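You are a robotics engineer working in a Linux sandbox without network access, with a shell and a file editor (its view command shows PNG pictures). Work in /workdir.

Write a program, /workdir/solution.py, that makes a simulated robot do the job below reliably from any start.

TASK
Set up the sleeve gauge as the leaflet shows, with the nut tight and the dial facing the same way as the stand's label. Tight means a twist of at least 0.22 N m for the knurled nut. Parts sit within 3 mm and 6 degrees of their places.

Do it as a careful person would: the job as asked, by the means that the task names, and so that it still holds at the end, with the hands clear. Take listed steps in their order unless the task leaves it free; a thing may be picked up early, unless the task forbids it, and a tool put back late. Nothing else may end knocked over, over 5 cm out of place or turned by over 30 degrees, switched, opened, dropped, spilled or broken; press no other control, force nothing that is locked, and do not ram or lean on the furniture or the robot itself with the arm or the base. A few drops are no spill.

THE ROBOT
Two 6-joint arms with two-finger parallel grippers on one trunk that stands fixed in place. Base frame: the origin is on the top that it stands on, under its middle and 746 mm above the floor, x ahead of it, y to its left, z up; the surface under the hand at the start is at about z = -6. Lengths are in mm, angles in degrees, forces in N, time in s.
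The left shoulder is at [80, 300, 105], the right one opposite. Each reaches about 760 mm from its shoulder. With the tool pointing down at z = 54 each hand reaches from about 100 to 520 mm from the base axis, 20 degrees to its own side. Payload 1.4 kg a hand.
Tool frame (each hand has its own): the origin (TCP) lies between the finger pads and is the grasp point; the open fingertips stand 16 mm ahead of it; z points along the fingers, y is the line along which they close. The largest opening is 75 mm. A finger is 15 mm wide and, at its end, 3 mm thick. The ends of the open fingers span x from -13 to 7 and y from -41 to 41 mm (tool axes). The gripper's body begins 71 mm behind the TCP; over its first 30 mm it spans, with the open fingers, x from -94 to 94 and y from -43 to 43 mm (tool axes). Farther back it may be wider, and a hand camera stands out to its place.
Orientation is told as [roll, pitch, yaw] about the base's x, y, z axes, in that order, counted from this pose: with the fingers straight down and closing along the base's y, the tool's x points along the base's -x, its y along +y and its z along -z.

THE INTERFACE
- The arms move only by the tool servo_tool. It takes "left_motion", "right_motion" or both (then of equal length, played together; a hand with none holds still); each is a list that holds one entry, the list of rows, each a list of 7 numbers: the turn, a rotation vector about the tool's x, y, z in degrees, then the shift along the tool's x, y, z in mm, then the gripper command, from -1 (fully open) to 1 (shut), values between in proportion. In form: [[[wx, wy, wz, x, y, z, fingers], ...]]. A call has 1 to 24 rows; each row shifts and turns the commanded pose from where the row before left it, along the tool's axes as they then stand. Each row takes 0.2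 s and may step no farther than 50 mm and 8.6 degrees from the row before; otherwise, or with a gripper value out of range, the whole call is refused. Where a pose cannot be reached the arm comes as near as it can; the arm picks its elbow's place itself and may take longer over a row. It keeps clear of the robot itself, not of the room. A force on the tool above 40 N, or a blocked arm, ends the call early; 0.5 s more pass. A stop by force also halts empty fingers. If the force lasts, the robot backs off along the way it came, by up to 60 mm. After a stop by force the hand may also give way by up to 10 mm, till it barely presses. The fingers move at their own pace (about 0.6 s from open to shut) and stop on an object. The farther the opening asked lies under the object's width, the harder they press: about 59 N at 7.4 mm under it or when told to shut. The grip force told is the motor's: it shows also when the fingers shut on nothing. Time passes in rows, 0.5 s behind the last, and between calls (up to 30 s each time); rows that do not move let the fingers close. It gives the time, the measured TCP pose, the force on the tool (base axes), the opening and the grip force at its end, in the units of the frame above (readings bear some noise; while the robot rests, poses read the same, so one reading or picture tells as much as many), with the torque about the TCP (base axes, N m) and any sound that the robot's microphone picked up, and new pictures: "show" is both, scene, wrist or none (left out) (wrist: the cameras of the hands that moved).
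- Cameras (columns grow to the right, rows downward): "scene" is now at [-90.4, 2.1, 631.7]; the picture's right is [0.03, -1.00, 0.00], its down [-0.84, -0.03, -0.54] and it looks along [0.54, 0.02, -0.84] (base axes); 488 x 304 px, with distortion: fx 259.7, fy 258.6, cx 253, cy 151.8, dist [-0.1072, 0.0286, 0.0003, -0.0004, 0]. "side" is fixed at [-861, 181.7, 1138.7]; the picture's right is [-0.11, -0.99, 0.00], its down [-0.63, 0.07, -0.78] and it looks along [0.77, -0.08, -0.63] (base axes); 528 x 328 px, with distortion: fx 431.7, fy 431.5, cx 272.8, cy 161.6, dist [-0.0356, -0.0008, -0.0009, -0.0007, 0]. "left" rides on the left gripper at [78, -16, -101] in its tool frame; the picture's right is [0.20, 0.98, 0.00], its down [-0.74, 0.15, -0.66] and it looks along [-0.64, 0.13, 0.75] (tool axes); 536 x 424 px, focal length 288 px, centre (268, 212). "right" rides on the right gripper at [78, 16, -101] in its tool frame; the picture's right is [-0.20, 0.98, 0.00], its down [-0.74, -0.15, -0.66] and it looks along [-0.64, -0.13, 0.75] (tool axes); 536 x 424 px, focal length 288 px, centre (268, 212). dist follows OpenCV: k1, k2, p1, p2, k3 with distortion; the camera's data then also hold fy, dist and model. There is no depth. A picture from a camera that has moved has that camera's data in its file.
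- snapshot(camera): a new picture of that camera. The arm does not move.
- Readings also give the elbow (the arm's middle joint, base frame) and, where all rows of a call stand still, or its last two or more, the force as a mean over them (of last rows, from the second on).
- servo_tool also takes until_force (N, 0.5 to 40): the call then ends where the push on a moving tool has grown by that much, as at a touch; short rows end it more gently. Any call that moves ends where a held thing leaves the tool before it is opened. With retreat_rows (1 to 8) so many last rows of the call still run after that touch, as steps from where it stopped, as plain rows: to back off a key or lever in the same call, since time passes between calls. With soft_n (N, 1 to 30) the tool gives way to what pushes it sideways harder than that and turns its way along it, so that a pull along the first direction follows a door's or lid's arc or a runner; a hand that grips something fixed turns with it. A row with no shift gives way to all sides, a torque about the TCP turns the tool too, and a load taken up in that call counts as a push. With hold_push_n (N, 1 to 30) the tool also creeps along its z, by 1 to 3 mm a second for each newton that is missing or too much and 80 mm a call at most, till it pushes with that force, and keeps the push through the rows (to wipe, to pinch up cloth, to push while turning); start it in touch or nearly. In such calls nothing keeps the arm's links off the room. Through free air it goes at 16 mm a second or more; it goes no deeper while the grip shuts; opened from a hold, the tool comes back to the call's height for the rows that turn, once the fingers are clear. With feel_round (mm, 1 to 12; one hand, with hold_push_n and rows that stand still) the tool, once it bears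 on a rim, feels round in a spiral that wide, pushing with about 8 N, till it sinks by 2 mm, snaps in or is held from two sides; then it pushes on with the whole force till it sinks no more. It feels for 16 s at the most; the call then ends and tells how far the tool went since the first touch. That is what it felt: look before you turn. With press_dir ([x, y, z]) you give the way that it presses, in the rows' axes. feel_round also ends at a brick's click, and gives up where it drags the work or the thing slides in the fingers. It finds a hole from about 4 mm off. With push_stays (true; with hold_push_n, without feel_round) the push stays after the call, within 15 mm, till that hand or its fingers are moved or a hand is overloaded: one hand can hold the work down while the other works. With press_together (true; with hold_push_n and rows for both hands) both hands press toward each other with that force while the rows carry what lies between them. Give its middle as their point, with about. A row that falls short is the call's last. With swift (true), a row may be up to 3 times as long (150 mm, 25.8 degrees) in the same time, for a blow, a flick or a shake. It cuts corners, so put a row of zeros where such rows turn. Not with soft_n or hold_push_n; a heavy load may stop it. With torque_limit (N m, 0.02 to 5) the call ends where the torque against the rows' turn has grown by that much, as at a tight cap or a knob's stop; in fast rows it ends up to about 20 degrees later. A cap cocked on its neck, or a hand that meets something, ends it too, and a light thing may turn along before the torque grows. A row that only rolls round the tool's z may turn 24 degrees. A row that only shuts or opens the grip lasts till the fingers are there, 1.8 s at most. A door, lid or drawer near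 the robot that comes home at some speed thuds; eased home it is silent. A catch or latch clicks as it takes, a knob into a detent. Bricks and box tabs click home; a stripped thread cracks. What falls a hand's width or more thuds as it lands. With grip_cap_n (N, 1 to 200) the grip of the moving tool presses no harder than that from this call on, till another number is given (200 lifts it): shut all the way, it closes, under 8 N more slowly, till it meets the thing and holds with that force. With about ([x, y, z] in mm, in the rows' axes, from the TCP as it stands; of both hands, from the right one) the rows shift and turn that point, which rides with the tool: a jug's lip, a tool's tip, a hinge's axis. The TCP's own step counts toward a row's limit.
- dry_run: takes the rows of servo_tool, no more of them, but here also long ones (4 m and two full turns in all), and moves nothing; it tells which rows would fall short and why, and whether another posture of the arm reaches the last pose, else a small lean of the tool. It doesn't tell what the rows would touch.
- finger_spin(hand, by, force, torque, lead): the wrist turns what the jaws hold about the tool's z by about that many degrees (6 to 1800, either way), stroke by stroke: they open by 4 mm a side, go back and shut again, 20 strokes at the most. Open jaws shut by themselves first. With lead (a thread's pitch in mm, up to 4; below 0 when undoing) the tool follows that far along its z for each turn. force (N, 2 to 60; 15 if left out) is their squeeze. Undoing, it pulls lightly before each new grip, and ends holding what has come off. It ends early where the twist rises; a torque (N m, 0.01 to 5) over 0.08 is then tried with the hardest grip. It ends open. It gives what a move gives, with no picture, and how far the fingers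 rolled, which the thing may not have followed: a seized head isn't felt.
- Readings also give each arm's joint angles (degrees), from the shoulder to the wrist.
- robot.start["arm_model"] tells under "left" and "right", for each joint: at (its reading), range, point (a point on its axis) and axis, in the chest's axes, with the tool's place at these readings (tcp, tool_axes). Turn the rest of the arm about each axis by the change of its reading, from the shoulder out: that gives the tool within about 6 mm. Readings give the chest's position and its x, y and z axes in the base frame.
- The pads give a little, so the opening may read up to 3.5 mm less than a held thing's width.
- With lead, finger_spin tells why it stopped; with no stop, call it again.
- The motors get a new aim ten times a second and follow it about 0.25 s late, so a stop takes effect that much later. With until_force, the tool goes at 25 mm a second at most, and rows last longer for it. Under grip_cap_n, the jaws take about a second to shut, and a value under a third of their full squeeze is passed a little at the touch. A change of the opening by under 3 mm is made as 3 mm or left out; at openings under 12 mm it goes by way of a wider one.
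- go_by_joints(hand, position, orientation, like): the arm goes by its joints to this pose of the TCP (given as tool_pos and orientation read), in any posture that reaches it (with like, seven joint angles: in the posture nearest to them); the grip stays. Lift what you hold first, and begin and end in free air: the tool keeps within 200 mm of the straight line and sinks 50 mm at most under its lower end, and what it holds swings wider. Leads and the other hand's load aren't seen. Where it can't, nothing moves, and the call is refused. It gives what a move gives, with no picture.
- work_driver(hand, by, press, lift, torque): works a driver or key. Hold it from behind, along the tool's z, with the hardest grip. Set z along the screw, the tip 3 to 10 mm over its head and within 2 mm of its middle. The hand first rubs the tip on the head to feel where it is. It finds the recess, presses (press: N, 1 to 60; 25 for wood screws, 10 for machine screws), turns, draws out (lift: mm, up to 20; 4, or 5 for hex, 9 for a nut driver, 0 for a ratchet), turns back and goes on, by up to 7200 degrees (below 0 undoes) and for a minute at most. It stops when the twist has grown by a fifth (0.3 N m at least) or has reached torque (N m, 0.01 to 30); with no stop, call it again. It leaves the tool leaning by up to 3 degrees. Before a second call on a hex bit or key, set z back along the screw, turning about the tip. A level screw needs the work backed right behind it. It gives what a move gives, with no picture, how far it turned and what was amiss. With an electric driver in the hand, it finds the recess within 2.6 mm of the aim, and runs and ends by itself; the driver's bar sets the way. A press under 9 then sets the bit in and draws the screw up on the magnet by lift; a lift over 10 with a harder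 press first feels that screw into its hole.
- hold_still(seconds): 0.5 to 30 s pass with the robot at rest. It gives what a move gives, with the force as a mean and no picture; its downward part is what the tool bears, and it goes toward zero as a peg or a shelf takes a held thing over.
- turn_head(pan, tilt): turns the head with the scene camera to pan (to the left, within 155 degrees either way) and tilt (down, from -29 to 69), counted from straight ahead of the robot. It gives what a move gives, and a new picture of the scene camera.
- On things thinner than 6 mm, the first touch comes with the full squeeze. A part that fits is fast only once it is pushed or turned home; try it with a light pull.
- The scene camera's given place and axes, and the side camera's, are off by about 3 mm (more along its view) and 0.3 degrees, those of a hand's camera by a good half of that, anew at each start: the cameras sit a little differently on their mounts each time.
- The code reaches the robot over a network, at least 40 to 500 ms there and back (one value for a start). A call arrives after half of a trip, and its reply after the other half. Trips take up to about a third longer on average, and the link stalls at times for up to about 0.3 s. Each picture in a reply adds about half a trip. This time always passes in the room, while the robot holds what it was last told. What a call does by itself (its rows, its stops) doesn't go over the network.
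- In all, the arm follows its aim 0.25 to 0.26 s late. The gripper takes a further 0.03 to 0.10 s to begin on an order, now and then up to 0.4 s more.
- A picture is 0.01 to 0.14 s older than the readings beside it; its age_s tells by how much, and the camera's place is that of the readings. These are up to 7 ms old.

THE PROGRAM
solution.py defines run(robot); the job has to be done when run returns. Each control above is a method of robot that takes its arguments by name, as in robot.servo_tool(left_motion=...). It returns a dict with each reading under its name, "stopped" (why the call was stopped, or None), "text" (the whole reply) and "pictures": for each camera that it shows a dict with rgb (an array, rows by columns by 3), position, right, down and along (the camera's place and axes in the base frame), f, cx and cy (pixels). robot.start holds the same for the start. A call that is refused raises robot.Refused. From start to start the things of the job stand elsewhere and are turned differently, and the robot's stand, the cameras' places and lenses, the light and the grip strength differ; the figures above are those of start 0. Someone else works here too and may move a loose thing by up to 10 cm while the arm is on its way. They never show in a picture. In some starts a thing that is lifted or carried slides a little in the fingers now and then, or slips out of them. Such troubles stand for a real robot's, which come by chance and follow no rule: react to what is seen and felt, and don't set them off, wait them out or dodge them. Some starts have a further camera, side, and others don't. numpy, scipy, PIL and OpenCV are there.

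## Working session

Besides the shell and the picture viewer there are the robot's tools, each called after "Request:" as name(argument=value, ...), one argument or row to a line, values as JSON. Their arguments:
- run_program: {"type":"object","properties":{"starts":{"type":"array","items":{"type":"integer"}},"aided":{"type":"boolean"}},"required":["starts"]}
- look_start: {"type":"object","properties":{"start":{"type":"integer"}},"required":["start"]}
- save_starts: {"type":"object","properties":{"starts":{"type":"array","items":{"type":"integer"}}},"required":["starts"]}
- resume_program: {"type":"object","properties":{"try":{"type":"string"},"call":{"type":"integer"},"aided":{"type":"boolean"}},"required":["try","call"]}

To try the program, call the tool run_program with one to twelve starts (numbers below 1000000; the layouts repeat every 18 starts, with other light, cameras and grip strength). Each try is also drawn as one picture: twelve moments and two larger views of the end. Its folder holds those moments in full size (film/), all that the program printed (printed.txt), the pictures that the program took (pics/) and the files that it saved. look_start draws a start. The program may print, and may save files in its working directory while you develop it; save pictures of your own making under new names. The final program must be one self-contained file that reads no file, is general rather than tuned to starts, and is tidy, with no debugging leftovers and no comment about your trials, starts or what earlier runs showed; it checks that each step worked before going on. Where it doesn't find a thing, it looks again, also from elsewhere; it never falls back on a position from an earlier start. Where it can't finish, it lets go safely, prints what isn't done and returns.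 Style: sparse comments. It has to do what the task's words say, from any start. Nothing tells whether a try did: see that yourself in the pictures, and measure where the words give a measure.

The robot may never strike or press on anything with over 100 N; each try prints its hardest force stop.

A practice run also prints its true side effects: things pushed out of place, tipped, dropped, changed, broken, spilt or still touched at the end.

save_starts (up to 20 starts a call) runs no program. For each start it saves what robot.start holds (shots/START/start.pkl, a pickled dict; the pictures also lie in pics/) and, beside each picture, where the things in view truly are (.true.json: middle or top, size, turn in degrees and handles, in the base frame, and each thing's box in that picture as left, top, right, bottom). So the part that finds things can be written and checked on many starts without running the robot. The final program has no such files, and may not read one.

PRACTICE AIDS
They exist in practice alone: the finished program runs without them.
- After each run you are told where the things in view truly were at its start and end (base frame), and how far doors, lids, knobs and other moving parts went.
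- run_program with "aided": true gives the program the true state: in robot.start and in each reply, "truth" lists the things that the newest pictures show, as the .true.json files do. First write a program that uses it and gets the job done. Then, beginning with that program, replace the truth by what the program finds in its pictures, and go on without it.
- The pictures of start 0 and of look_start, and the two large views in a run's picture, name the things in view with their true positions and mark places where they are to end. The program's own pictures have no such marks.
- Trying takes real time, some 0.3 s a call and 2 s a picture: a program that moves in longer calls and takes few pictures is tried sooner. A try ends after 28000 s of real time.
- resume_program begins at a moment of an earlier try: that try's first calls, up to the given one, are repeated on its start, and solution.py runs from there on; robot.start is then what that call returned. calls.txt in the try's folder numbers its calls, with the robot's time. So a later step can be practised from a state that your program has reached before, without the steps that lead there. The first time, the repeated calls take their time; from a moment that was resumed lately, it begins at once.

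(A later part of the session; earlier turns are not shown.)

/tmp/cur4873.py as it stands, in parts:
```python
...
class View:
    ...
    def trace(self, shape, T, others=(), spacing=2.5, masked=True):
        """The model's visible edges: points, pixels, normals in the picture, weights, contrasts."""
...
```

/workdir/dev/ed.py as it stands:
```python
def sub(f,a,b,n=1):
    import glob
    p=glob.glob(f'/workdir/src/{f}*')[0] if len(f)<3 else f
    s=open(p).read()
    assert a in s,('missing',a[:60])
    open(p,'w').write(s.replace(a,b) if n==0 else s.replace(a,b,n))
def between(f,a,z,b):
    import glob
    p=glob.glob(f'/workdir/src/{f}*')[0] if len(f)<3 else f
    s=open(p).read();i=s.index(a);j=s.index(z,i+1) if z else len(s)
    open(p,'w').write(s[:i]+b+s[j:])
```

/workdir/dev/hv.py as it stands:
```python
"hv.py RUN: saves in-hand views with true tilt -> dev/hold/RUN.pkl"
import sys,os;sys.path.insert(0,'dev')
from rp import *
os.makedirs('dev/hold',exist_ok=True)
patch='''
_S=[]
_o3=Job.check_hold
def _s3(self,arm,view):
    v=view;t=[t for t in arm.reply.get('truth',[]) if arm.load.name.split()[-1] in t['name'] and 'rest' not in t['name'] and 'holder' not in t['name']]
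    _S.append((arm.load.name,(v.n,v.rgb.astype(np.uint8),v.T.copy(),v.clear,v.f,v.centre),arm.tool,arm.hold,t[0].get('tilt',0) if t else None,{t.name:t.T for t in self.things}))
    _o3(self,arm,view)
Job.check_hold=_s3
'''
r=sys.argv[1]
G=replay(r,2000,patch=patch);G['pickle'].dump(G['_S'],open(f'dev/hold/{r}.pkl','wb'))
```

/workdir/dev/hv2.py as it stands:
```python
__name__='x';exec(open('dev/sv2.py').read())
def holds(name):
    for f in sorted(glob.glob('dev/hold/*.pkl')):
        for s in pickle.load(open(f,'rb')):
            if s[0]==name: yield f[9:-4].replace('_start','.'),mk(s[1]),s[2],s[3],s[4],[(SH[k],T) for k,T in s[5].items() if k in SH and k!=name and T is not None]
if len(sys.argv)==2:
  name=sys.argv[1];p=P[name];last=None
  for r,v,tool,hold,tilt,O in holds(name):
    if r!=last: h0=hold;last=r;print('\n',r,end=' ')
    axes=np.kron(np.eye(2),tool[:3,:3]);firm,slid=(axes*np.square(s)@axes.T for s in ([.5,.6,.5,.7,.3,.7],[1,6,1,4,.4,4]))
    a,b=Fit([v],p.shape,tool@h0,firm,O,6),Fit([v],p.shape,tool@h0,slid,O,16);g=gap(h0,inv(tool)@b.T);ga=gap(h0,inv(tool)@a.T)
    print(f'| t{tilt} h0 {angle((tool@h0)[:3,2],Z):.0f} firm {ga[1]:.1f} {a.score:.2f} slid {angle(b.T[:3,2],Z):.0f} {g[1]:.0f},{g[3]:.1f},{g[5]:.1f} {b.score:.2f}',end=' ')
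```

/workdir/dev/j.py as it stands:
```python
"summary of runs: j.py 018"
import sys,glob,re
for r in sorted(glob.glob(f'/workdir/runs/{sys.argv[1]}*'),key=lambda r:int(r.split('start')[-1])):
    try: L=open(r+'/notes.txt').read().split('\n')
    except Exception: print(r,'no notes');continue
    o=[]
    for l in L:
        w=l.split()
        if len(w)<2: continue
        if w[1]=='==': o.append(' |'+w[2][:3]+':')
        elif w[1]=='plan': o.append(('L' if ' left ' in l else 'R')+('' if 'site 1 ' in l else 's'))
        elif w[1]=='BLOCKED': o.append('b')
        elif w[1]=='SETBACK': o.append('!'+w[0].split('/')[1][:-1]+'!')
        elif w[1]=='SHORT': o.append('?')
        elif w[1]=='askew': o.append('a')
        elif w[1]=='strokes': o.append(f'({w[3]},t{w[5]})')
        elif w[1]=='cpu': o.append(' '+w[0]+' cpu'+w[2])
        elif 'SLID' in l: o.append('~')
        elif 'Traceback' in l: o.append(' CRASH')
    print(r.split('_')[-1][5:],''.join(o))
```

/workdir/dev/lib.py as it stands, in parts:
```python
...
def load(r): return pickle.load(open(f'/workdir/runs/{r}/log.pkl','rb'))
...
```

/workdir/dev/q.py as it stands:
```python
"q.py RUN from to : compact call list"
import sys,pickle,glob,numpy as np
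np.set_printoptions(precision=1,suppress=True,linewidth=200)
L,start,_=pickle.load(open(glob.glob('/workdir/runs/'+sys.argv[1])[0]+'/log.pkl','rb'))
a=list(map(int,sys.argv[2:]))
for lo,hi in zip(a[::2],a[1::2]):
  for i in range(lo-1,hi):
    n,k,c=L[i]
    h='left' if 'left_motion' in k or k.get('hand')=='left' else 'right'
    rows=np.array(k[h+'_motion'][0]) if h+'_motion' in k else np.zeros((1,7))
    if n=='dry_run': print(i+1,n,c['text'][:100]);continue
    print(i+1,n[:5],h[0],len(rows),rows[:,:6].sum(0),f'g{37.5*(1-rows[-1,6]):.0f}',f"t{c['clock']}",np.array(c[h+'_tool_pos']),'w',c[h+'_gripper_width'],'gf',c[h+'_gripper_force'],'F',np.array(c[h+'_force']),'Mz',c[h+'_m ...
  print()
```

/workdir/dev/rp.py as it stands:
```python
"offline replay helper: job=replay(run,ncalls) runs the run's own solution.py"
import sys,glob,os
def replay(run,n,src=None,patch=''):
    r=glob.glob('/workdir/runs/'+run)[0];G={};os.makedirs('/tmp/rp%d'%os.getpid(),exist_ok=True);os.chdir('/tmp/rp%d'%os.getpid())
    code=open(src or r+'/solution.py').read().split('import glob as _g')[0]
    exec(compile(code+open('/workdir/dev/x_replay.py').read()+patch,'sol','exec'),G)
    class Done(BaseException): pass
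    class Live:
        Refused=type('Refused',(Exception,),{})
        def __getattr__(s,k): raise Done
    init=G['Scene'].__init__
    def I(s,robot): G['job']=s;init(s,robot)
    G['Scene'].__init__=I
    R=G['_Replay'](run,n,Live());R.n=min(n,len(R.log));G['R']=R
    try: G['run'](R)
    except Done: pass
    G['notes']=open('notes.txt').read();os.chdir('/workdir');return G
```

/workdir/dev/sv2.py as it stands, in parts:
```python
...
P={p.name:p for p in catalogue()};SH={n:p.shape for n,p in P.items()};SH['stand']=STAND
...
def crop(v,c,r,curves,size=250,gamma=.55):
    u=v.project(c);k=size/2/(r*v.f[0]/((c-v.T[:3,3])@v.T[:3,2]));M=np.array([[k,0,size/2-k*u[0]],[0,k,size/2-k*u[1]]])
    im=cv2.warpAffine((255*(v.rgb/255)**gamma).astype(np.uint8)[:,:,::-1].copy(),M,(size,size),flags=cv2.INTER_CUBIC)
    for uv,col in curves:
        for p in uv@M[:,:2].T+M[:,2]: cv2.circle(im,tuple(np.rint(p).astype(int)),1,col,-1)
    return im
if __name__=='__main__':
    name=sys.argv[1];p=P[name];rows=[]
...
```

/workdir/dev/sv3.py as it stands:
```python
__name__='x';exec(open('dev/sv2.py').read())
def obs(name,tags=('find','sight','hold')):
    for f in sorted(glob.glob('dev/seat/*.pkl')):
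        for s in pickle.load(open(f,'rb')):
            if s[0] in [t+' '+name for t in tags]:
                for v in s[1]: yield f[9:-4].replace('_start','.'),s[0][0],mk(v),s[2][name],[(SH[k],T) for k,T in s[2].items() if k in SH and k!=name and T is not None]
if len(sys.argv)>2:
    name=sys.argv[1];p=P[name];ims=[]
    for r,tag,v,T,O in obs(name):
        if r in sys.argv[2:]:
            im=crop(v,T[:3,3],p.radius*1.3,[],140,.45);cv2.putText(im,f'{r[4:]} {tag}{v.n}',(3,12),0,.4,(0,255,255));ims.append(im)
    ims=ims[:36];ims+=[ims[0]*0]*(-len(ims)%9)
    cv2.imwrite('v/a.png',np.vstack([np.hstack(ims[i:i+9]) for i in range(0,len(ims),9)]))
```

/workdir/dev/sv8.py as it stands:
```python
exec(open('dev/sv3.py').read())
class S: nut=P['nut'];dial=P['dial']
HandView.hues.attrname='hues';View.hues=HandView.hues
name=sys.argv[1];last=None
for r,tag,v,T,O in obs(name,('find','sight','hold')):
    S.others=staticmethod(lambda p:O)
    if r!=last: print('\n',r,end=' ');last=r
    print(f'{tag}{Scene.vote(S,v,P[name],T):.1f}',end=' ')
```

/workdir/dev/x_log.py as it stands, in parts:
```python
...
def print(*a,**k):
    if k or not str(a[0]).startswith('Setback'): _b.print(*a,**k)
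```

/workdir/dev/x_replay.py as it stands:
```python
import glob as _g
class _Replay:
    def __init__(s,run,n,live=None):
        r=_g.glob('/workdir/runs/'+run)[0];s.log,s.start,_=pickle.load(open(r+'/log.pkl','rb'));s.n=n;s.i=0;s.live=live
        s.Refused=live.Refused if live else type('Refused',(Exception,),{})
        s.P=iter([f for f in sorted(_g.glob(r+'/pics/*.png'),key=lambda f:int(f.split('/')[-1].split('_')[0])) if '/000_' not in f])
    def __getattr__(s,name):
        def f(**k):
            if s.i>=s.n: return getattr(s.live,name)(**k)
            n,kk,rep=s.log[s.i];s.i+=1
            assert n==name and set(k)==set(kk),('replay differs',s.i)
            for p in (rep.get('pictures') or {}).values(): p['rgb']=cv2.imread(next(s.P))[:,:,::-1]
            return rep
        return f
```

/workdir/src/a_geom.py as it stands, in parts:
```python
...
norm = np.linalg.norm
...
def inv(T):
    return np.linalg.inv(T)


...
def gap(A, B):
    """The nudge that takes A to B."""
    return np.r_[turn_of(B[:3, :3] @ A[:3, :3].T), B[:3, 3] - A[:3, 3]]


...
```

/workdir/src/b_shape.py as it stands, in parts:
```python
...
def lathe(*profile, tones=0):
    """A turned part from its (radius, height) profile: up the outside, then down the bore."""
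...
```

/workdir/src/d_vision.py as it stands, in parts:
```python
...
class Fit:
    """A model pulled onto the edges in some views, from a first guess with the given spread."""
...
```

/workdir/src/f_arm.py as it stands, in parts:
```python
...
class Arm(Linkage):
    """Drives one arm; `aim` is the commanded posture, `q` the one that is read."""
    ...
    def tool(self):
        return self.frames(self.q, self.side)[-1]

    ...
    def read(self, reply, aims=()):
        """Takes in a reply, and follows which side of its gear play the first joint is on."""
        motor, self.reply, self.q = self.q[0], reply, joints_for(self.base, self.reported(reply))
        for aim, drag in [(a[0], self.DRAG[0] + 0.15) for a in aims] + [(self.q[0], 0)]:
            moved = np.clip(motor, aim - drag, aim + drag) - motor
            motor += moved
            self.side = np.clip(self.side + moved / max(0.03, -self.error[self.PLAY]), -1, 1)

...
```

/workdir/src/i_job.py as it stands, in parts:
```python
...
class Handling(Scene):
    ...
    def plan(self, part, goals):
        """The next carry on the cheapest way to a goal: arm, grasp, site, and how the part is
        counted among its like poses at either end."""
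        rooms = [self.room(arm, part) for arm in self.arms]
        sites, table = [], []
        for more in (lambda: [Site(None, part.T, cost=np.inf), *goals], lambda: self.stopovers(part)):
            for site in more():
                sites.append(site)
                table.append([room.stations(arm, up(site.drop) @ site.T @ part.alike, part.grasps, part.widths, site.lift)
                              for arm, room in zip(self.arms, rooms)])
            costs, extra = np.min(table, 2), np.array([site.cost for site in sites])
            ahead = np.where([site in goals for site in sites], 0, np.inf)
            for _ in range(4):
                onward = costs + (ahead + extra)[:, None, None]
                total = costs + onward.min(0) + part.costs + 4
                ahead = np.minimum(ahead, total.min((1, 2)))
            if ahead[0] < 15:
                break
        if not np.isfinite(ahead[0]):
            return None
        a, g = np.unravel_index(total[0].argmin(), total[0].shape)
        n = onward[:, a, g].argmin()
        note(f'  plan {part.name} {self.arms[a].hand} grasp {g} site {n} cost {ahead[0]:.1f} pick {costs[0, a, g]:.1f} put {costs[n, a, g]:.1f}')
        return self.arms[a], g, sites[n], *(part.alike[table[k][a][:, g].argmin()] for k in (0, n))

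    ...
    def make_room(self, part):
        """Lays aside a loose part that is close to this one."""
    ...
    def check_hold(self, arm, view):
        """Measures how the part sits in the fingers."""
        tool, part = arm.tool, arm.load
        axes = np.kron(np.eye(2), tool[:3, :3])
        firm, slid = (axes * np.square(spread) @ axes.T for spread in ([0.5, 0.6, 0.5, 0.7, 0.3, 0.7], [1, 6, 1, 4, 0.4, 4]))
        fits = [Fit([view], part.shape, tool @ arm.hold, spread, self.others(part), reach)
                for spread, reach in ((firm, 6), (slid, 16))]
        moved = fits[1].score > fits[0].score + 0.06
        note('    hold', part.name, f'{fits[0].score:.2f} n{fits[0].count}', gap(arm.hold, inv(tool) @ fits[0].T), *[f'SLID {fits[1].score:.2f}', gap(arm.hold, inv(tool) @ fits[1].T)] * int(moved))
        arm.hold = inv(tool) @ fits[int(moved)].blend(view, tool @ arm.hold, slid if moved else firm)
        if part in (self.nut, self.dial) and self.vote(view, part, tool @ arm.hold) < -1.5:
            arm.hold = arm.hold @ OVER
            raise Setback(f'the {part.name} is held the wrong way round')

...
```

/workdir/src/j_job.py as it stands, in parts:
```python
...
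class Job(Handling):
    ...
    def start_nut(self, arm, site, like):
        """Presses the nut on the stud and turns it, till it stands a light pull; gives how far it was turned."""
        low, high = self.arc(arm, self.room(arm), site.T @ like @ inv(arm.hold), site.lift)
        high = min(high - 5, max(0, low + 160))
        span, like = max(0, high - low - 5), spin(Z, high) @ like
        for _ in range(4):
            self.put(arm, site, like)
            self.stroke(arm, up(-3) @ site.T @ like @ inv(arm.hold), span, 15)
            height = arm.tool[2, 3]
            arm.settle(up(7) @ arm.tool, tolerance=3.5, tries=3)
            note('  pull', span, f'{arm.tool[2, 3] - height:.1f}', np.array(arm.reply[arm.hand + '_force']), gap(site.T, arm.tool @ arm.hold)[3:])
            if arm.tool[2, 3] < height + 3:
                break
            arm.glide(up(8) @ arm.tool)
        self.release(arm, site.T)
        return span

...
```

```bash
cd /workdir && cat > dev/hv3.py <<'EOF'
import sys;sys.argv=['x'];exec(open('dev/hv2.py').read())
H=[];last=None
for h in holds('nut'):
    if h[0]!=last: H.append(h);last=h[0]
ims=[crop(v,(tool@hold)[:3,3],24,[(v.trace(P['nut'].shape,Fit([v],P['nut'].shape,tool@hold,[.1,.1,.1,2,2,2],O,6).T,O,4)[1],(0,255,0))],330,.4) for r,v,tool,hold,t,O in H[1::4]]
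cv2.imwrite('v/a.png',np.hstack(ims))
EOF
OMP_NUM_THREADS=1 python dev/hv3.py
```

```text
(no output)
```

View /workdir/v/a.png

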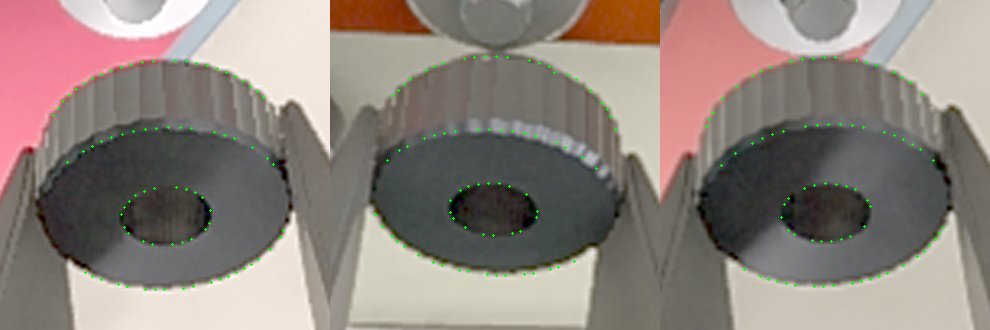

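```bash
cd /workdir && cat > dev/hv4.py <<'EOF'
import sys;sys.argv=['x'];exec(open('dev/hv2.py').read())
H=[];last=None
for h in holds('nut'):
    if h[0]!=last and h[4]<2: H.append(h)
    last=h[0]
def nut(R=17.7,lo=-4.0,c=.9,top=8.8,b=6.3):
    s=lathe((6.9,-8.7),(13.2,-8.7),(13.2,lo-c),(R-c,lo-c),(R,lo),(R,top-c),(R-c,top),(b,top))
    s.edges[:,12:14]*=np.interp(norm(s.edges[:,:2],axis=1),(7,13.2,16.5),(3,.3,1))[:,None];return s
def ev(s):
    G=[]
    for r,v,tool,h0,t,O in H:
        axes=np.kron(np.eye(2),tool[:3,:3]);b=Fit([v],s,tool@h0,axes*np.square([1,6,1,4,.4,4])@axes.T,O,16);G.append(np.r_[gap(h0,inv(tool)@b.T)[[1,3,5]],b.score])
    return np.mean(G,0),np.std(G,0)[:3]
for k in [{},dict(lo=-4.4),dict(lo=-4.8),dict(lo=-3.6),dict(c=.7),dict(c=1.1),dict(R=17.5),dict(R=17.9),dict(b=6.1),dict(b=6.5)]: print(k,*ev(nut(**k)))
EOF
OMP_NUM_THREADS=1 python dev/hv4.py
```

```text
{} [-0.86 -1.18  0.61  0.58] [0.58 0.62 0.62]
{'lo': -4.4} [-1.31 -1.84  1.4   0.57] [0.6  0.63 0.64]
{'lo': -4.8} [-1.77 -2.52  2.21  0.56] [0.6  0.68 0.74]
{'lo': -3.6} [-0.42 -0.51 -0.19  0.59] [0.54 0.6  0.59]
{'c': 0.7} [-0.13 -1.12  0.62  0.58] [0.9  0.59 0.61]
{'c': 1.1} [-1.25 -1.15  0.47  0.58] [0.5  0.63 0.64]
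{'R': 17.5} [-1.03 -0.6  -0.19  0.57] [0.57 0.61 0.61]
{'R': 17.9} [-0.7  -1.76  1.41  0.59] [0.56 0.64 0.62]
{'b': 6.1} [-1.05 -1.14  0.57  0.58] [0.53 0.66 0.69]
{'b': 6.5} [-0.63 -1.22  0.67  0.56] [0.66 0.61 0.61]
```

```bash
cd /workdir && cat > /tmp/e.py <<'EOF'
import sys;sys.path.insert(0,'dev')
from ed import *
between('c',"    shape = lathe((6.9, -8.7)","    return shape",'''    shape = lathe((6.9, -8.8), (13.2, -8.8), (13.2, -4.4), (16.8, -4.4), (17.7, -3.5), (17.7, 7.9), (16.8, 8.8),
                  (6.3, 8.8))
    shape.edges[:, 12:14] *= np.interp(norm(shape.edges[:, :2], axis=1), (7, 13.2, 16.5), (3, 0.3, 1))[:, None]
''')
EOF
python /tmp/e.py; export OMP_NUM_THREADS=1; python dev/sv8.py nut; for n in nut washer spacer; do echo; echo $n; python dev/hv2.py $n | cut -d'|' -f1,2 | cut -c1-80; done
```

```text
 022.11 f0.0 f1.8 s0.0 s2.0 f0.0 f0.0 s2.0 s2.0 h2.0 h2.0 f0.0 f0.0 f-0.0 f-2.0 s-2.0 s-2.0 
 022.13 f0.0 f2.0 s2.0 s2.0 h2.0 h2.0 
 022.6 f0.0 f1.8 s2.0 s2.0 h2.0 h2.0 
 022.7 f0.0 f2.0 s2.0 s2.0 h2.0 h2.0 
 023.10 f0.0 f0.0 s0.0 s0.0 h2.0 h2.0 
 023.11 f0.0 f2.0 s2.0 s2.0 h2.0 h2.0 
 023.15 f0.0 f2.0 s1.7 s2.0 h2.0 h2.0 
 023.5 f0.0 f1.6 s2.0 s2.0 f0.0 f-0.5 s-0.8 s-1.5 h-2.0 h-2.0 h-2.0 h-2.0 
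 023.8 f0.0 f2.0 s2.0 s2.0 f2.0 f0.9 s2.0 s2.0 h2.0 h2.0 
 023.9 f0.0 f2.0 s2.0 s2.0 h2.0 h2.0 
nut

 024.12 | t1 h0 2 firm -0.6 0.66 slid 1 -1,0.5,-0.3 0.66 
 024.16 | t0 h0 0 firm -0.6 0.67 slid 1 -1,-0.7,-0.5 0.67 
 024.17 | t1 h0 1 firm -0.4 0.50 slid 1 -0,0.1,-1.7 0.49 
 024.5 | t0 h0 1 firm -0.1 0.60 slid 0 -0,-0.2,-0.6 0.60 
 024.8 | t3 h0 0 firm -1.3 0.54 slid 3 -3,0.6,2.6 0.55 
 024.9 | t2 h0 2 firm -0.0 0.71 slid 1 -0,-0.1,1.1 0.71 
 025.18 | t0 h0 1 firm -0.1 0.56 slid 0 -0,-0.7,-0.4 0.57 
 025.19 | t1 h0 1 firm 0.6 0.51 slid 2 1,0.1,0.1 0.52 
 025.20 | t0 h0 0 firm 0.4 0.45 slid 0 0,-1.7,0.7 0.45 
 025.21 | t1 h0 1 firm -0.3 0.68 slid 1 -1,-0.3,-0.2 0.68 
 025.22 | t0 h0 0 firm -0.3 0.58 slid 0 -1,-0.1,-0.5 0.58 
 025.24 | t0 h0 0 firm -0.2 0.66 slid 0 -0,-0.6,-0.4 0.67 

washer

 024.12 | t1 h0 0 firm -0.4 0.65 slid 2 -2,-2.1,0.8 0.65 
 024.16 | t0 h0 1 firm -0.8 0.65 slid 2 -1,0.6,-1.1 0.67 
 024.17 | t0 h0 1 firm -0.1 0.66 slid 1 -1,0.3,0.7 0.65 
 024.5 | t1 h0 1 firm -1.2 0.54 slid 1 -2,1.1,-2.4 0.57 
 024.8 | t1 h0 1 firm -0.5 0.65 slid 2 -2,-1.4,0.6 0.66 
 024.9 | t1 h0 1 firm -0.8 0.64 slid 2 -1,0.1,-1.2 0.65 
 025.18 | t0 h0 1 firm -0.6 0.62 slid 1 -1,-0.2,-0.1 0.61 
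 025.19 | t1 h0 1 firm -0.5 0.61 slid 2 -1,-0.2,-0.4 0.63 
 025.20 | t1 h0 1 firm -0.8 0.63 slid 2 -1,0.2,-1.4 0.64 
 025.21 | t1 h0 1 firm -0.9 0.62 slid 2 -1,1.6,-1.4 0.64 
 025.22 | t1 h0 1 firm -0.9 0.56 slid 2 -1,0.7,-2.2 0.60 
 025.24 | t1 h0 1 firm -0.6 0.58 slid 2 -2,-1.4,-0.1 0.59 

spacer

 024.12 | t1 h0 1 firm -0.2 0.63 slid 0 -0,0.6,-1.8 0.66 
 024.16 | t3 h0 3 firm 0.1 0.76 slid 3 -1,0.7,-2.1 0.77 
 024.17 | t1 h0 1 firm 0.6 0.61 slid 2 1,-0.2,-0.2 0.61 
 024.5 | t2 h0 3 firm 0.1 0.66 slid 3 0,0.3,0.9 0.66 
 024.8 | t2 h0 1 firm 0.7 0.67 slid 2 1,1.2,-0.8 0.67 
 024.9 | t0 h0 1 firm 0.1 0.58 slid 1 0,-0.9,-3.6 0.59 
 025.18 | t0 h0 0 firm 0.4 0.56 slid 1 0,0.6,-1.1 0.57 
 025.19 | t0 h0 0 firm 0.6 0.62 slid 1 1,0.6,-1.4 0.63 
 025.20 | t1 h0 1 firm 0.8 0.51 slid 2 1,0.9,-0.8 0.51 
 025.21 | t2 h0 2 firm 0.1 0.62 slid 3 0,0.5,-0.2 0.63 
 025.22 | t1 h0 1 firm 0.5 0.60 slid 1 0,0.4,-2.1 0.60 
 025.24 | t1 h0 1 firm -0.4 0.60 slid 1 -1,0.8,-1.9 0.62 
```

```bash
cd /workdir && cat > /tmp/e.py <<'EOF'
import sys;sys.path.insert(0,'dev')
from ed import *
sub('i',"[0.5, 0.6, 0.5, 0.7, 0.3, 0.7]","[0.5, 0.9, 0.5, 0.7, 0.3, 0.7]")
sub('j',"        for _ in range(4):\n            self.put","        for _ in range(6):\n            self.put")
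sub('j',"height + 3:","height + 3.3:")
EOF
python /tmp/e.py; dev/b && python -c "import solution"; rm -f notes.txt
```

```text
(no output)
```

Request:
run_program(
  starts=[25,28,29,31,32,33],
  aided=true,
)

```text
start 25: the program ran to its end; ended at 1161 s after 751 calls; force stops 0; side effects: none; picture: runs/026_start25/film.png
truly, at the start (base frame, mm): vee block middle [328.0, 175.0, 14.0], turned 143.0 degrees; test sleeve middle [154.0, 231.0, 28.0], turned -22.0 degrees; brass spacer middle [535.0, -51.0, 27.0], turned 35.0 degrees; gauge arm middle [405.0, -298.0, 5.0], turned 108.0 degrees; thick washer middle [512.0, -298.0, 24.0], turned -70.0 degrees; dial gauge middle [285.0, -370.0, 8.0], turned -36.0 degrees; knurled nut middle [531.0, -149.0, 8.0], turned 107.0 degrees; dial holder middle [498.0, -260.0, 14.0], turned -70.0 degrees; sleeve rest middle [154.0, 231.0, 10.0], turned -22.0 degrees; leaflet middle [644.0, 97.0, 132.0], turned -63.0 degrees
truly, at the end (base frame, mm): vee block middle [281.0, -7.0, 36.0], turned 120.0 degrees; test sleeve middle [282.0, -7.0, 54.0], turned 120.0 degrees; brass spacer middle [320.0, -72.0, 49.0], turned 27.0 degrees; gauge arm middle [314.0, -62.0, 82.0], turned -60.0 degrees; thick washer middle [319.0, -72.0, 91.0], turned 6.0 degrees; dial gauge middle [282.0, -8.0, 111.0], turned -60.0 degrees; knurled nut middle [320.0, -72.0, 103.0], turned 162.0 degrees; sleeve rest middle [153.0, 231.0, 10.0], turned -22.0 degrees; dial holder middle [498.0, -260.0, 14.0], turned -70.0 degrees
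The gauge is set up.

start 28: the program ran to its end; ended at 1417 s after 756 calls; force stops 0; side effects: none; picture: runs/026_start28/film.png
truly, at the start (base frame, mm): vee block middle [443.0, 160.0, 8.0], turned 61.0 degrees; test sleeve middle [219.0, 170.0, 22.0], turned -79.0 degrees; brass spacer middle [439.0, 16.0, 21.0], turned -148.0 degrees; gauge arm middle [126.0, 24.0, -1.0], turned -64.0 degrees; thick washer middle [525.0, -270.0, 18.0], turned -83.0 degrees; dial gauge middle [359.0, -189.0, 2.0], turned -60.0 degrees; knurled nut middle [334.0, 137.0, 2.0], turned 21.0 degrees; dial holder middle [520.0, -230.0, 8.0], turned -83.0 degrees; sleeve rest middle [219.0, 170.0, 4.0], turned -79.0 degrees; leaflet middle [668.0, 18.0, 126.0], turned -80.0 degrees
truly, at the end (base frame, mm): vee block middle [302.0, 49.0, 30.0], turned 95.0 degrees; test sleeve middle [303.0, 49.0, 48.0], turned -85.0 degrees; brass spacer middle [309.0, -26.0, 43.0], turned -152.0 degrees; gauge arm middle [309.0, -13.0, 76.0], turned -85.0 degrees; thick washer middle [309.0, -26.0, 85.0], turned -24.0 degrees; dial gauge middle [304.0, 49.0, 105.0], turned -84.0 degrees; knurled nut middle [309.0, -26.0, 97.0], turned -12.0 degrees; sleeve rest middle [219.0, 170.0, 4.0], turned -79.0 degrees; dial holder middle [519.0, -230.0, 8.0], turned -83.0 degrees
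The gauge is set up.

start 29: the program ran to its end; ended at 1360 s after 800 calls; force stops 0; side effects: none; picture: runs/026_start29/film.png
truly, at the start (base frame, mm): vee block middle [465.0, 389.0, 7.0], turned 173.0 degrees; test sleeve middle [565.0, 328.0, 21.0], turned -179.0 degrees; brass spacer middle [636.0, 161.0, 20.0], turned -14.0 degrees; gauge arm middle [233.0, 115.0, -2.0], turned 145.0 degrees; thick washer middle [230.0, -54.0, 17.0], turned -150.0 degrees; dial gauge middle [571.0, 63.0, 1.0], turned -53.0 degrees; knurled nut middle [462.0, 19.0, 1.0], turned 137.0 degrees; dial holder middle [264.0, -34.0, 7.0], turned -150.0 degrees; leaflet middle [669.0, -91.0, 125.0], turned -149.0 degrees; sleeve rest middle [565.0, 328.0, 3.0], turned -179.0 degrees
truly, at the end (base frame, mm): vee block middle [511.0, 200.0, 29.0], turned 31.0 degrees; test sleeve middle [510.0, 201.0, 47.0], turned 31.0 degrees; brass spacer middle [447.0, 162.0, 42.0], turned 23.0 degrees; gauge arm middle [457.0, 168.0, 75.0], turned -149.0 degrees; thick washer middle [448.0, 161.0, 84.0], turned -122.0 degrees; dial gauge middle [257.0, 223.0, 1.0], turned -30.0 degrees; knurled nut middle [447.0, 161.0, 96.0], turned 180.0 degrees; dial holder middle [264.0, -34.0, 7.0], turned -150.0 degrees; sleeve rest middle [562.0, 328.0, 3.0], turned -179.0 degrees
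Not done: dial

start 31: the program ran to its end; ended at 1235 s after 793 calls; force stops 0; side effects: none; picture: runs/026_start31/film.png
truly, at the start (base frame, mm): vee block middle [290.0, 181.0, 10.0], turned -156.0 degrees; test sleeve middle [246.0, 312.0, 24.0], turned -109.0 degrees; brass spacer middle [371.0, 36.0, 22.0], turned 19.0 degrees; gauge arm middle [34.0, -144.0, 1.0], turned -149.0 degrees; thick washer middle [402.0, -257.0, 20.0], turned -52.0 degrees; dial gauge middle [181.0, -50.0, 17.0], turned 64.0 degrees; knurled nut middle [421.0, -19.0, 4.0], turned -22.0 degrees; dial holder middle [377.0, -225.0, 10.0], turned -52.0 degrees; sleeve rest middle [246.0, 312.0, 6.0], turned -109.0 degrees; leaflet middle [610.0, 7.0, 128.0], turned -97.0 degrees
truly, at the end (base frame, mm): vee block middle [261.0, 39.0, 32.0], turned -81.0 degrees; test sleeve middle [261.0, 39.0, 50.0], turned -81.0 degrees; brass spacer middle [272.0, -35.0, 44.0], turned 14.0 degrees; gauge arm middle [271.0, -22.0, 78.0], turned -82.0 degrees; thick washer middle [272.0, -35.0, 87.0], turned 91.0 degrees; dial gauge middle [262.0, 40.0, 107.0], turned -82.0 degrees; knurled nut middle [272.0, -35.0, 99.0], turned 41.0 degrees; sleeve rest middle [246.0, 312.0, 6.0], turned -109.0 degrees; dial holder middle [376.0, -226.0, 10.0], turned -53.0 degrees
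The gauge is set up.

start 32: the program ran to its end; ended at 1384 s after 800 calls; force stops 0; side effects: none; picture: runs/026_start32/film.png
truly, at the start (base frame, mm): vee block middle [202.0, -180.0, 6.0], turned -15.0 degrees; test sleeve middle [545.0, 90.0, 20.0], turned -75.0 degrees; brass spacer middle [287.0, 39.0, 19.0], turned -87.0 degrees; gauge arm middle [254.0, -422.0, -3.0], turned -14.0 degrees; thick washer middle [469.0, -391.0, 16.0], turned -74.0 degrees; dial gauge middle [98.0, -163.0, 0.0], turned -142.0 degrees; knurled nut middle [419.0, -204.0, 0.0], turned -74.0 degrees; sleeve rest middle [545.0, 90.0, 2.0], turned -75.0 degrees; dial holder middle [458.0, -353.0, 6.0], turned -74.0 degrees
truly, at the end (base frame, mm): vee block middle [324.0, -111.0, 28.0], turned -101.0 degrees; test sleeve middle [324.0, -111.0, 46.0], turned -101.0 degrees; brass spacer middle [310.0, -185.0, 41.0], turned -103.0 degrees; gauge arm middle [312.0, -172.0, 74.0], turned -101.0 degrees; thick washer middle [310.0, -185.0, 83.0], turned 93.0 degrees; dial gauge middle [324.0, -111.0, 103.0], turned -101.0 degrees; knurled nut middle [310.0, -184.0, 95.0], turned -87.0 degrees; dial holder middle [459.0, -353.0, 6.0], turned -74.0 degrees
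The gauge is set up.

start 33: the program ran to its end; ended at 1158 s after 741 calls; force stops 0; side effects: none; picture: runs/026_start33/film.png
truly, at the start (base frame, mm): vee block middle [394.0, 293.0, 13.0], turned 89.0 degrees; test sleeve middle [411.0, 366.0, 27.0], turned -108.0 degrees; brass spacer middle [471.0, 466.0, 26.0], turned 173.0 degrees; gauge arm middle [171.0, -113.0, 4.0], turned -71.0 degrees; thick washer middle [429.0, -152.0, 23.0], turned -94.0 degrees; dial gauge middle [204.0, 70.0, 7.0], turned -53.0 degrees; knurled nut middle [235.0, 187.0, 7.0], turned 144.0 degrees; sleeve rest middle [411.0, 366.0, 9.0], turned -108.0 degrees; dial holder middle [432.0, -112.0, 13.0], turned -94.0 degrees; leaflet middle [725.0, 145.0, 131.0], turned -96.0 degrees
truly, at the end (base frame, mm): vee block middle [368.0, 165.0, 35.0], turned 75.0 degrees; test sleeve middle [369.0, 164.0, 53.0], turned -105.0 degrees; brass spacer middle [349.0, 92.0, 48.0], turned 65.0 degrees; gauge arm middle [352.0, 103.0, 81.0], turned -105.0 degrees; thick washer middle [349.0, 92.0, 90.0], turned -106.0 degrees; dial gauge middle [369.0, 164.0, 110.0], turned -104.0 degrees; knurled nut middle [350.0, 92.0, 102.0], turned -177.0 degrees; sleeve rest middle [411.0, 367.0, 9.0], turned -109.0 degrees; dial holder middle [432.0, -112.0, 13.0], turned -94.0 degrees
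The gauge is set up.
```

```bash
cd /workdir && cat > dev/s <<'EOF'
python /workdir/dev/j.py $1; for r in /workdir/runs/$1*; do /workdir/dev/n ${r##*/} | grep -E "SETBACK|pull" | sed "s/^/${r##*start} /; s/SETBACK the //; s/arm stopped in row.*: the held.*/slip/; s/\(pull [^ ]* [^ ]*\).*/\1/" | cut -c1-90; done | tr '\n' ';'; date
EOF
chmod +x dev/s; dev/s 026
```

```text
25  |vee:Lbb |sle:L |spa:R |gau:R |was:R |nut:R(155,t12.0) |dia:R [751/86] cpu59
28  |vee:L |sle:L |spa:R |gau:R |was:R |nut:L(160,t12.0) |dia:RsL [756/89] cpu65
29  |vee:L |sle:L |spa:L |gau:L |was:L |nut:L(150,t24.0) |dia:Rs?!102!?!102!?!102!?!102!?!102!?!102!?!102!?!102!?!102!?!102!?!102!?!102!?!102! [789/102] cpu72
31  |vee:L |sle:L |spa:R |gau:R |was:R |nut:R(180,t6.0) |dia:aRsL [793/108] cpu102
32  |vee:R |sle:L |spa:R |gau:R |was:R |nut:R(180,t6.0) |dia:RsL [800/101] cpu65
33  |vee:L |sle:L |spa:L |gau:L!49!R |was:R |nut:L(180,t6.0) |dia:LsL [741/94] cpu69
25 [442/73] pull 130 0.5;28 [397/70] pull 5 1.0;29 [477/93] pull 100 2.4;29 [764/102] right arm fell short;29 [767/102] right arm fell short;29 [769/102] right arm fell short;29 [771/102] right arm fell short;29 [773/102] right arm fell short;29 [775/102] right arm fell short;29 [777/102] right arm fell short;29 [779/102] right arm fell short;29 [781/102] right arm fell short;29 [783/102] right arm fell short;29 [785/102] right arm fell short;29 [787/102] right arm fell short;29 [789/102] right arm fell short;31 [402/69] pull 145 1.0;32 [419/69] pull 155 0.9;33 [257/49] gauge arm has been moved;33 [439/76] pull 140 1.5;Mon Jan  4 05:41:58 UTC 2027
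```

```bash
cd /workdir && dev/n 026_start29 | sed -n '/== dial/,$p' | grep -v votes | head -24 | cut -c1-110; grep -m3 SHORT runs/026_start29/notes.txt | cut -c1-330; python dev/q.py 026_start29 757 770; dev/n 026_start25 | sed -n '/== vee/,/== sle/p' | cut -c1-100
```

```text
[719/95] == dial
[724/97] sight stand 0.74 n306 [-0.2 0.2 -0.2 -1 -1.2 -1.1] 
[724/97] sight stand 0.69 n350 [-0.2 0.2 0.1 -0.1 -0.9 -0.8] 
[724/97] seated gauge arm 0.62 n528 [-0.1 -0.3 -0.1 -0.] 0.64 [-1.7 -1.3 -0.1 -0.3 -0.3 0.1]
[730/99] plan dial right grasp 59 site 85 cost 20.3 pick 3.0 put 2.6
[740/100] sight dial 0.59 n264 [0.6 -0.4 0 -2.4 2.4 0.1] 
[742/101] sight dial 0.43 n311 [0.1 -0.1 0 -1 0.8 1.3] 
[746/101] grasp miss [-0.1 0.2 -0.1 0.1 -0.2 -0.4] tilt 42.0
[747/101] width 52.9
[753/102] hold dial 0.53 n256 [0.2 -0.6 0.4 -0.5 -0.2 -0.8]
[753/102] off [-0.9 0.3 -1.1 3.2 -8.3 23.]
[761/102] lowered dial 0.1 [-0.1 1.4 0.1] tilt 40.0
[764/102] SHORT ['right hand out of reach, approached as far as the arm can: row 4 (row 4: the arm would meet 
[764/102] SETBACK the right arm fell short
[767/102] SHORT ['right hand out of reach, approached as far as the arm can: row 2 (row 2: the arm would meet 
[767/102] SETBACK the right arm fell short
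[769/102] SHORT ['right hand out of reach, approached as far as the arm can: row 1 (row 1: the arm would meet 
[769/102] SETBACK the right arm fell short
[771/102] SHORT ['right hand out of reach, approached as far as the arm can: row 1 (row 1: the arm would meet 
[771/102] SETBACK the right arm fell short
[773/102] SHORT ['right hand out of reach, approached as far as the arm can: row 1 (row 1: the arm would meet 
[773/102] SETBACK the right arm fell short
[775/102] SHORT ['right hand out of reach, approached as far as the arm can: row 1 (row 1: the arm would meet 
[775/102] SETBACK the right arm fell short
[764/102] SHORT ['right hand out of reach, approached as far as the arm can: row 4 (row 4: the arm would meet the other arm; short by 9.0 mm and 0.0 degrees)']
[767/102] SHORT ['right hand out of reach, approached as far as the arm can: row 2 (row 2: the arm would meet the other arm; short by 11.0 mm and 1.0 degrees)']
[769/102] SHORT ['right hand out of reach, approached as far as the arm can: row 1 (row 1: the arm would meet the other arm; short by 4.0 mm and 0.0 degrees)']
757 servo r 1 [-0.  -0.5  0.1 -2.9  0.  -1.5] g0 t1319.6 [260.6 225.7  19.4] w 52.9 gf 59.7 F [ 1.4  2.8 -1.1] Mz 0.0 
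758 servo r 2 [ 0.2 -0.5  0.7 -2.   0.   0.4] g0 t1320.9 [260.4 225.7  18.9] w 52.9 gf 60.1 F [-0.7 -2.1 -0.4] Mz 0.03 
759 servo r 1 [ 0.2  0.1 -0.1  0.4 -0.7  0.3] g0 t1321.9 [261.2 226.5  19.9] w 52.9 gf 60.2 F [ 0.5  2.3 -1.9] Mz 0.02 
760 servo r 4 [-0.2  0.9 -0.1 12.5  1.  10.4] g0 t1323.5 [261.3 228.1  17.6] w 52.9 gf 59.7 F [ 0.4  1.9 -0.1] Mz 0.05 
761 servo r 4 [ 0.2  2.3 -0.3 13.8 -0.1  8.6] g0 t1325.1 [261.2 229.1  16.5] w 52.9 gf 60.2 F [-0.5 -2.   0. ] Mz 0.06 
762 servo r 1 [-0.1 -0.5  0.1 -3.7  0.1 -2. ] g0 t1326.2 [261.4 229.1  16.8] w 52.9 gf 59.7 F [-1.3 -0.6  0.4] Mz 0.0 
763 servo r 3 [ 0.  0.  0. -0.  0. -0.] g69 t1327.9 [261.4 229.1  16.7] w 69.1 gf 0.2 F [-1.  -1.6  0.6] Mz 0.03 
764 servo r 6 [ -0.1  -1.1   0.1 -42.5  -5.7 -46. ] g69 t1329.5 [262.8 228.5  31.5] w 69.1 gf 0.1 F [ 2.   2.9 -1. ] Mz -0.02 
765 go_by l 1 [0. 0. 0. 0. 0. 0.] g38 t1330.5 [223.8 301.3 232.4] w 75.0 gf 0.1 F [0.9 0.4 0.1] Mz 0.01 
766 servo r 1 [0. 0. 0. 0. 0. 0.] g69 t1331.6 [262.9 228.7  32.6] w 69.1 gf 0.0 F [-0.3  0.4 -1.1] Mz -0.01 
767 servo r 6 [ -0.1  -0.8   0.1 -38.3  -5.2 -44.3] g69 t1332.9 [263.6 229.   35.8] w 69.1 gf 0.0 F [ 0.6  2.  -0.4] Mz -0.01 
768 servo r 1 [0. 0. 0. 0. 0. 0.] g69 t1334.4 [263.  229.3  36.6] w 69.1 gf 0.1 F [ 0.2  0.6 -1.7] Mz 0.03 
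769 servo r 6 [ -0.1  -0.8   0.  -38.1  -4.6 -44.1] g69 t1335.4 [263.  229.3  36.6] w 69.1 gf 0.0 F [ 0.2  1.3 -0.3] Mz 0.02 
770 servo r 1 [ 0.  0.  0.  0.  0. -0.] g69 t1336.8 [263.  229.3  36.6] w 69.1 gf 0.1 F [ 1.1  0.2 -0.9] Mz 0.01 

[72/20] == vee block
[79/22] plan vee block left grasp 9 site 1 cost 4.8 pick 0.1 put 0.6
[88/23] sight vee block 0.45 n267 [0 0 0 2.1 0.8 -0.2] 
[90/24] sight vee block 0.45 n288 [0 0 0 0.2 0.1 -0.1] 
[94/24] grasp miss [-0.1 -0.4 0.1 0.7 -0.4 0.4] tilt 6.0
[95/24] width 43.8
[99/25] hold vee block 0.57 n244 [0.1 0.6 0 -0.6 0 0.4]
[99/25] sight stand 0.58 n752 [0.2 -0.5 0.1 -0.3 0.8 0.9] 
[99/25] off [0.3 2 -0.2 -4.1 2.8 8.5]
[106/26] hold vee block 0.54 n241 [-0.1 -0.9 0.1 -0.2 0.2 0.3]
[106/26] sight stand 0.56 n752 [0 -0.4 0 0.2 0.3 0.9] 
[106/26] off [-0.2 1.7 0 -4.3 3.5 -0.7]
[115/26] lowered vee block 5.8 [-1.5 -0.5 5.8] tilt 7.0
[115/26] BLOCKED
[117/27] hold vee block 0.54 n242 [0.1 -0.3 0 -0.2 0.1 0.2]
[117/27] sight stand 0.57 n708 [0 -0.2 0.2 1.1 1.2 0.3] 
[117/27] off [0.2 0.6 -0.3 -5.1 1.5 -6.4]
[124/28] hold vee block 0.51 n240 [0 -0.3 0 -0.3 0 0.2]
[124/28] sight stand 0.56 n766 [-0.1 -0.4 -0.1 -0.4 -1.2 0.6] 
[124/28] off [-0.3 1.1 0 -1.8 2.2 -2.7]
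[133/28] lowered vee block 5.9 [-1.7 0.5 5.9] tilt 7.0
[133/28] BLOCKED
[135/29] hold vee block 0.52 n242 [0 0 0 -0.1 0 0.1]
[135/29] sight stand 0.57 n702 [0.2 -0.2 0.1 0 1 0.3] 
[135/29] off [-0.2 0.3 -0.3 -6.2 1 -6.4]
[142/30] hold vee block 0.52 n243 [0.1 0 0 -0.1 0 0.2]
[142/30] sight stand 0.57 n760 [-0.2 -0.2 -0.1 0.2 -0.6 0.4] 
[142/30] off [0.1 0.8 -0.3 -2.9 0.8 -1.6]
[149/30] lowered vee block -0.2 [-1.7 0.5 -0.2] tilt 7.0
[158/32] sight stand 0.61 n857 [0.2 -0.1 0.1 -0.1 0.2 0.] 
[158/32] sight stand 0.56 n892 [-0.2 0 0.1 -0.4 -0.5 -0.2] 
[158/32] seated vee block 0.47 n534 [-0.1 -0.7 0.2 0.] 0.47 [-0.9 0.7 -0.1 -0.7 0.1 -0.]
[158/32] == sleeve
```

```bash
cd /workdir && cat > dev/jt.py <<'EOF'
"jt.py RUN from to: aim-q lead before, aim step, q step per joint"
import sys;sys.path.insert(0,'/workdir/dev')
from rp import *
patch='''
_J=[]
_os=Arm.send
def _sd(s,aims,**k):
    a,q=s.aim,s.q
    try: _os(s,aims,**k)
    finally: _J.append((len(_LOG),s.hand,len(aims),a,q,s.aim,s.q,sys._getframe(2).f_code.co_name,s.load and s.load.name))
Arm.send=_sd
import sys
'''
if __name__=='__main__':
    a,b=map(int,sys.argv[2:4]);G=replay(sys.argv[1],b,patch=patch);np=G['np'];np.set_printoptions(precision=2,sign=' ',floatmode='fixed')
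    if a<0: G['pickle'].dump(G['_J'],open(f'/workdir/dev/hold/{sys.argv[1]}.jt','wb'))
    else:
      for i,h,n,a0,q0,a1,q1,f,_ in G['_J']:
        if i>a: print(i,n,f[:4],'dq',q1-q0,'lead',a1-q1)
EOF
OMP_NUM_THREADS=1 python dev/jt.py 026_start25 98 112
```

```text
99 1 __in dq [ 0.00  0.00  0.00  0.00  0.00  0.00] lead [-0.30 -0.17 -1.64  0.71  1.68  0.48]
100 6 corr dq [-0.12  0.15  3.12 -3.67  0.17  0.12] lead [-0.12 -0.32 -0.56 -0.26  1.86  0.56]
101 3 corr dq [-0.08 -0.19  0.46 -1.27  0.25  0.15] lead [-0.04 -1.30 -0.86  0.03  1.84  0.15]
102 1 corr dq [ 0.05  0.04  0.03  0.13 -0.09 -0.05] lead [-0.09 -2.15 -0.43 -0.10  2.10  0.20]
103 2 corr dq [-0.05 -0.31  0.40 -0.20  0.20 -0.03] lead [-0.04 -2.12 -0.80  0.10  1.89 -0.59]
104 3 corr dq [ 0.10  0.05 -0.12  0.59  0.18  0.35] lead [-0.14 -0.69 -2.02  0.91  1.71  0.11]
105 1 corr dq [-0.15 -0.02 -0.36  0.47  0.01 -0.04] lead [ 0.02 -0.62 -2.13  0.92  1.71 -0.52]
106 1 __in dq [ 0.00  0.00  0.00  0.00  0.00  0.00] lead [ 0.02 -0.62 -2.13  0.92  1.71 -0.52]
107 3 corr dq [ 0.05 -0.05  0.48 -1.63  0.07 -0.03] lead [-0.04 -0.57 -0.88 -0.00  1.88 -0.28]
108 2 corr dq [-0.63 -0.05  0.36 -0.11  0.68  0.31] lead [-0.23 -0.52 -0.76  0.11  2.28  0.41]
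109 2 corr dq [ 0.00  0.03 -0.05 -0.17  0.19  0.10] lead [-0.23 -0.97 -0.35 -0.53  2.17  0.21]
110 1 corr dq [ 0.01 -0.03  0.15 -0.31 -0.01  0.07] lead [-0.25 -1.16 -0.49 -0.13  2.19  0.14]
111 1 corr dq [ 0.00 -0.11  0.11 -0.01  0.00 -0.00] lead [-0.24 -1.33 -0.51  0.65  2.19  0.14]
112 1 corr dq [ 0.03  0.10 -0.10  0.09  0.00 -0.02] lead [-0.27 -1.67 -0.30  0.35  2.19  0.16]
112 5 corr dq [ 0.00  0.00  0.00  0.00  0.00  0.00] lead [-0.27 -1.67 -0.30  0.35  2.19  0.16]
```

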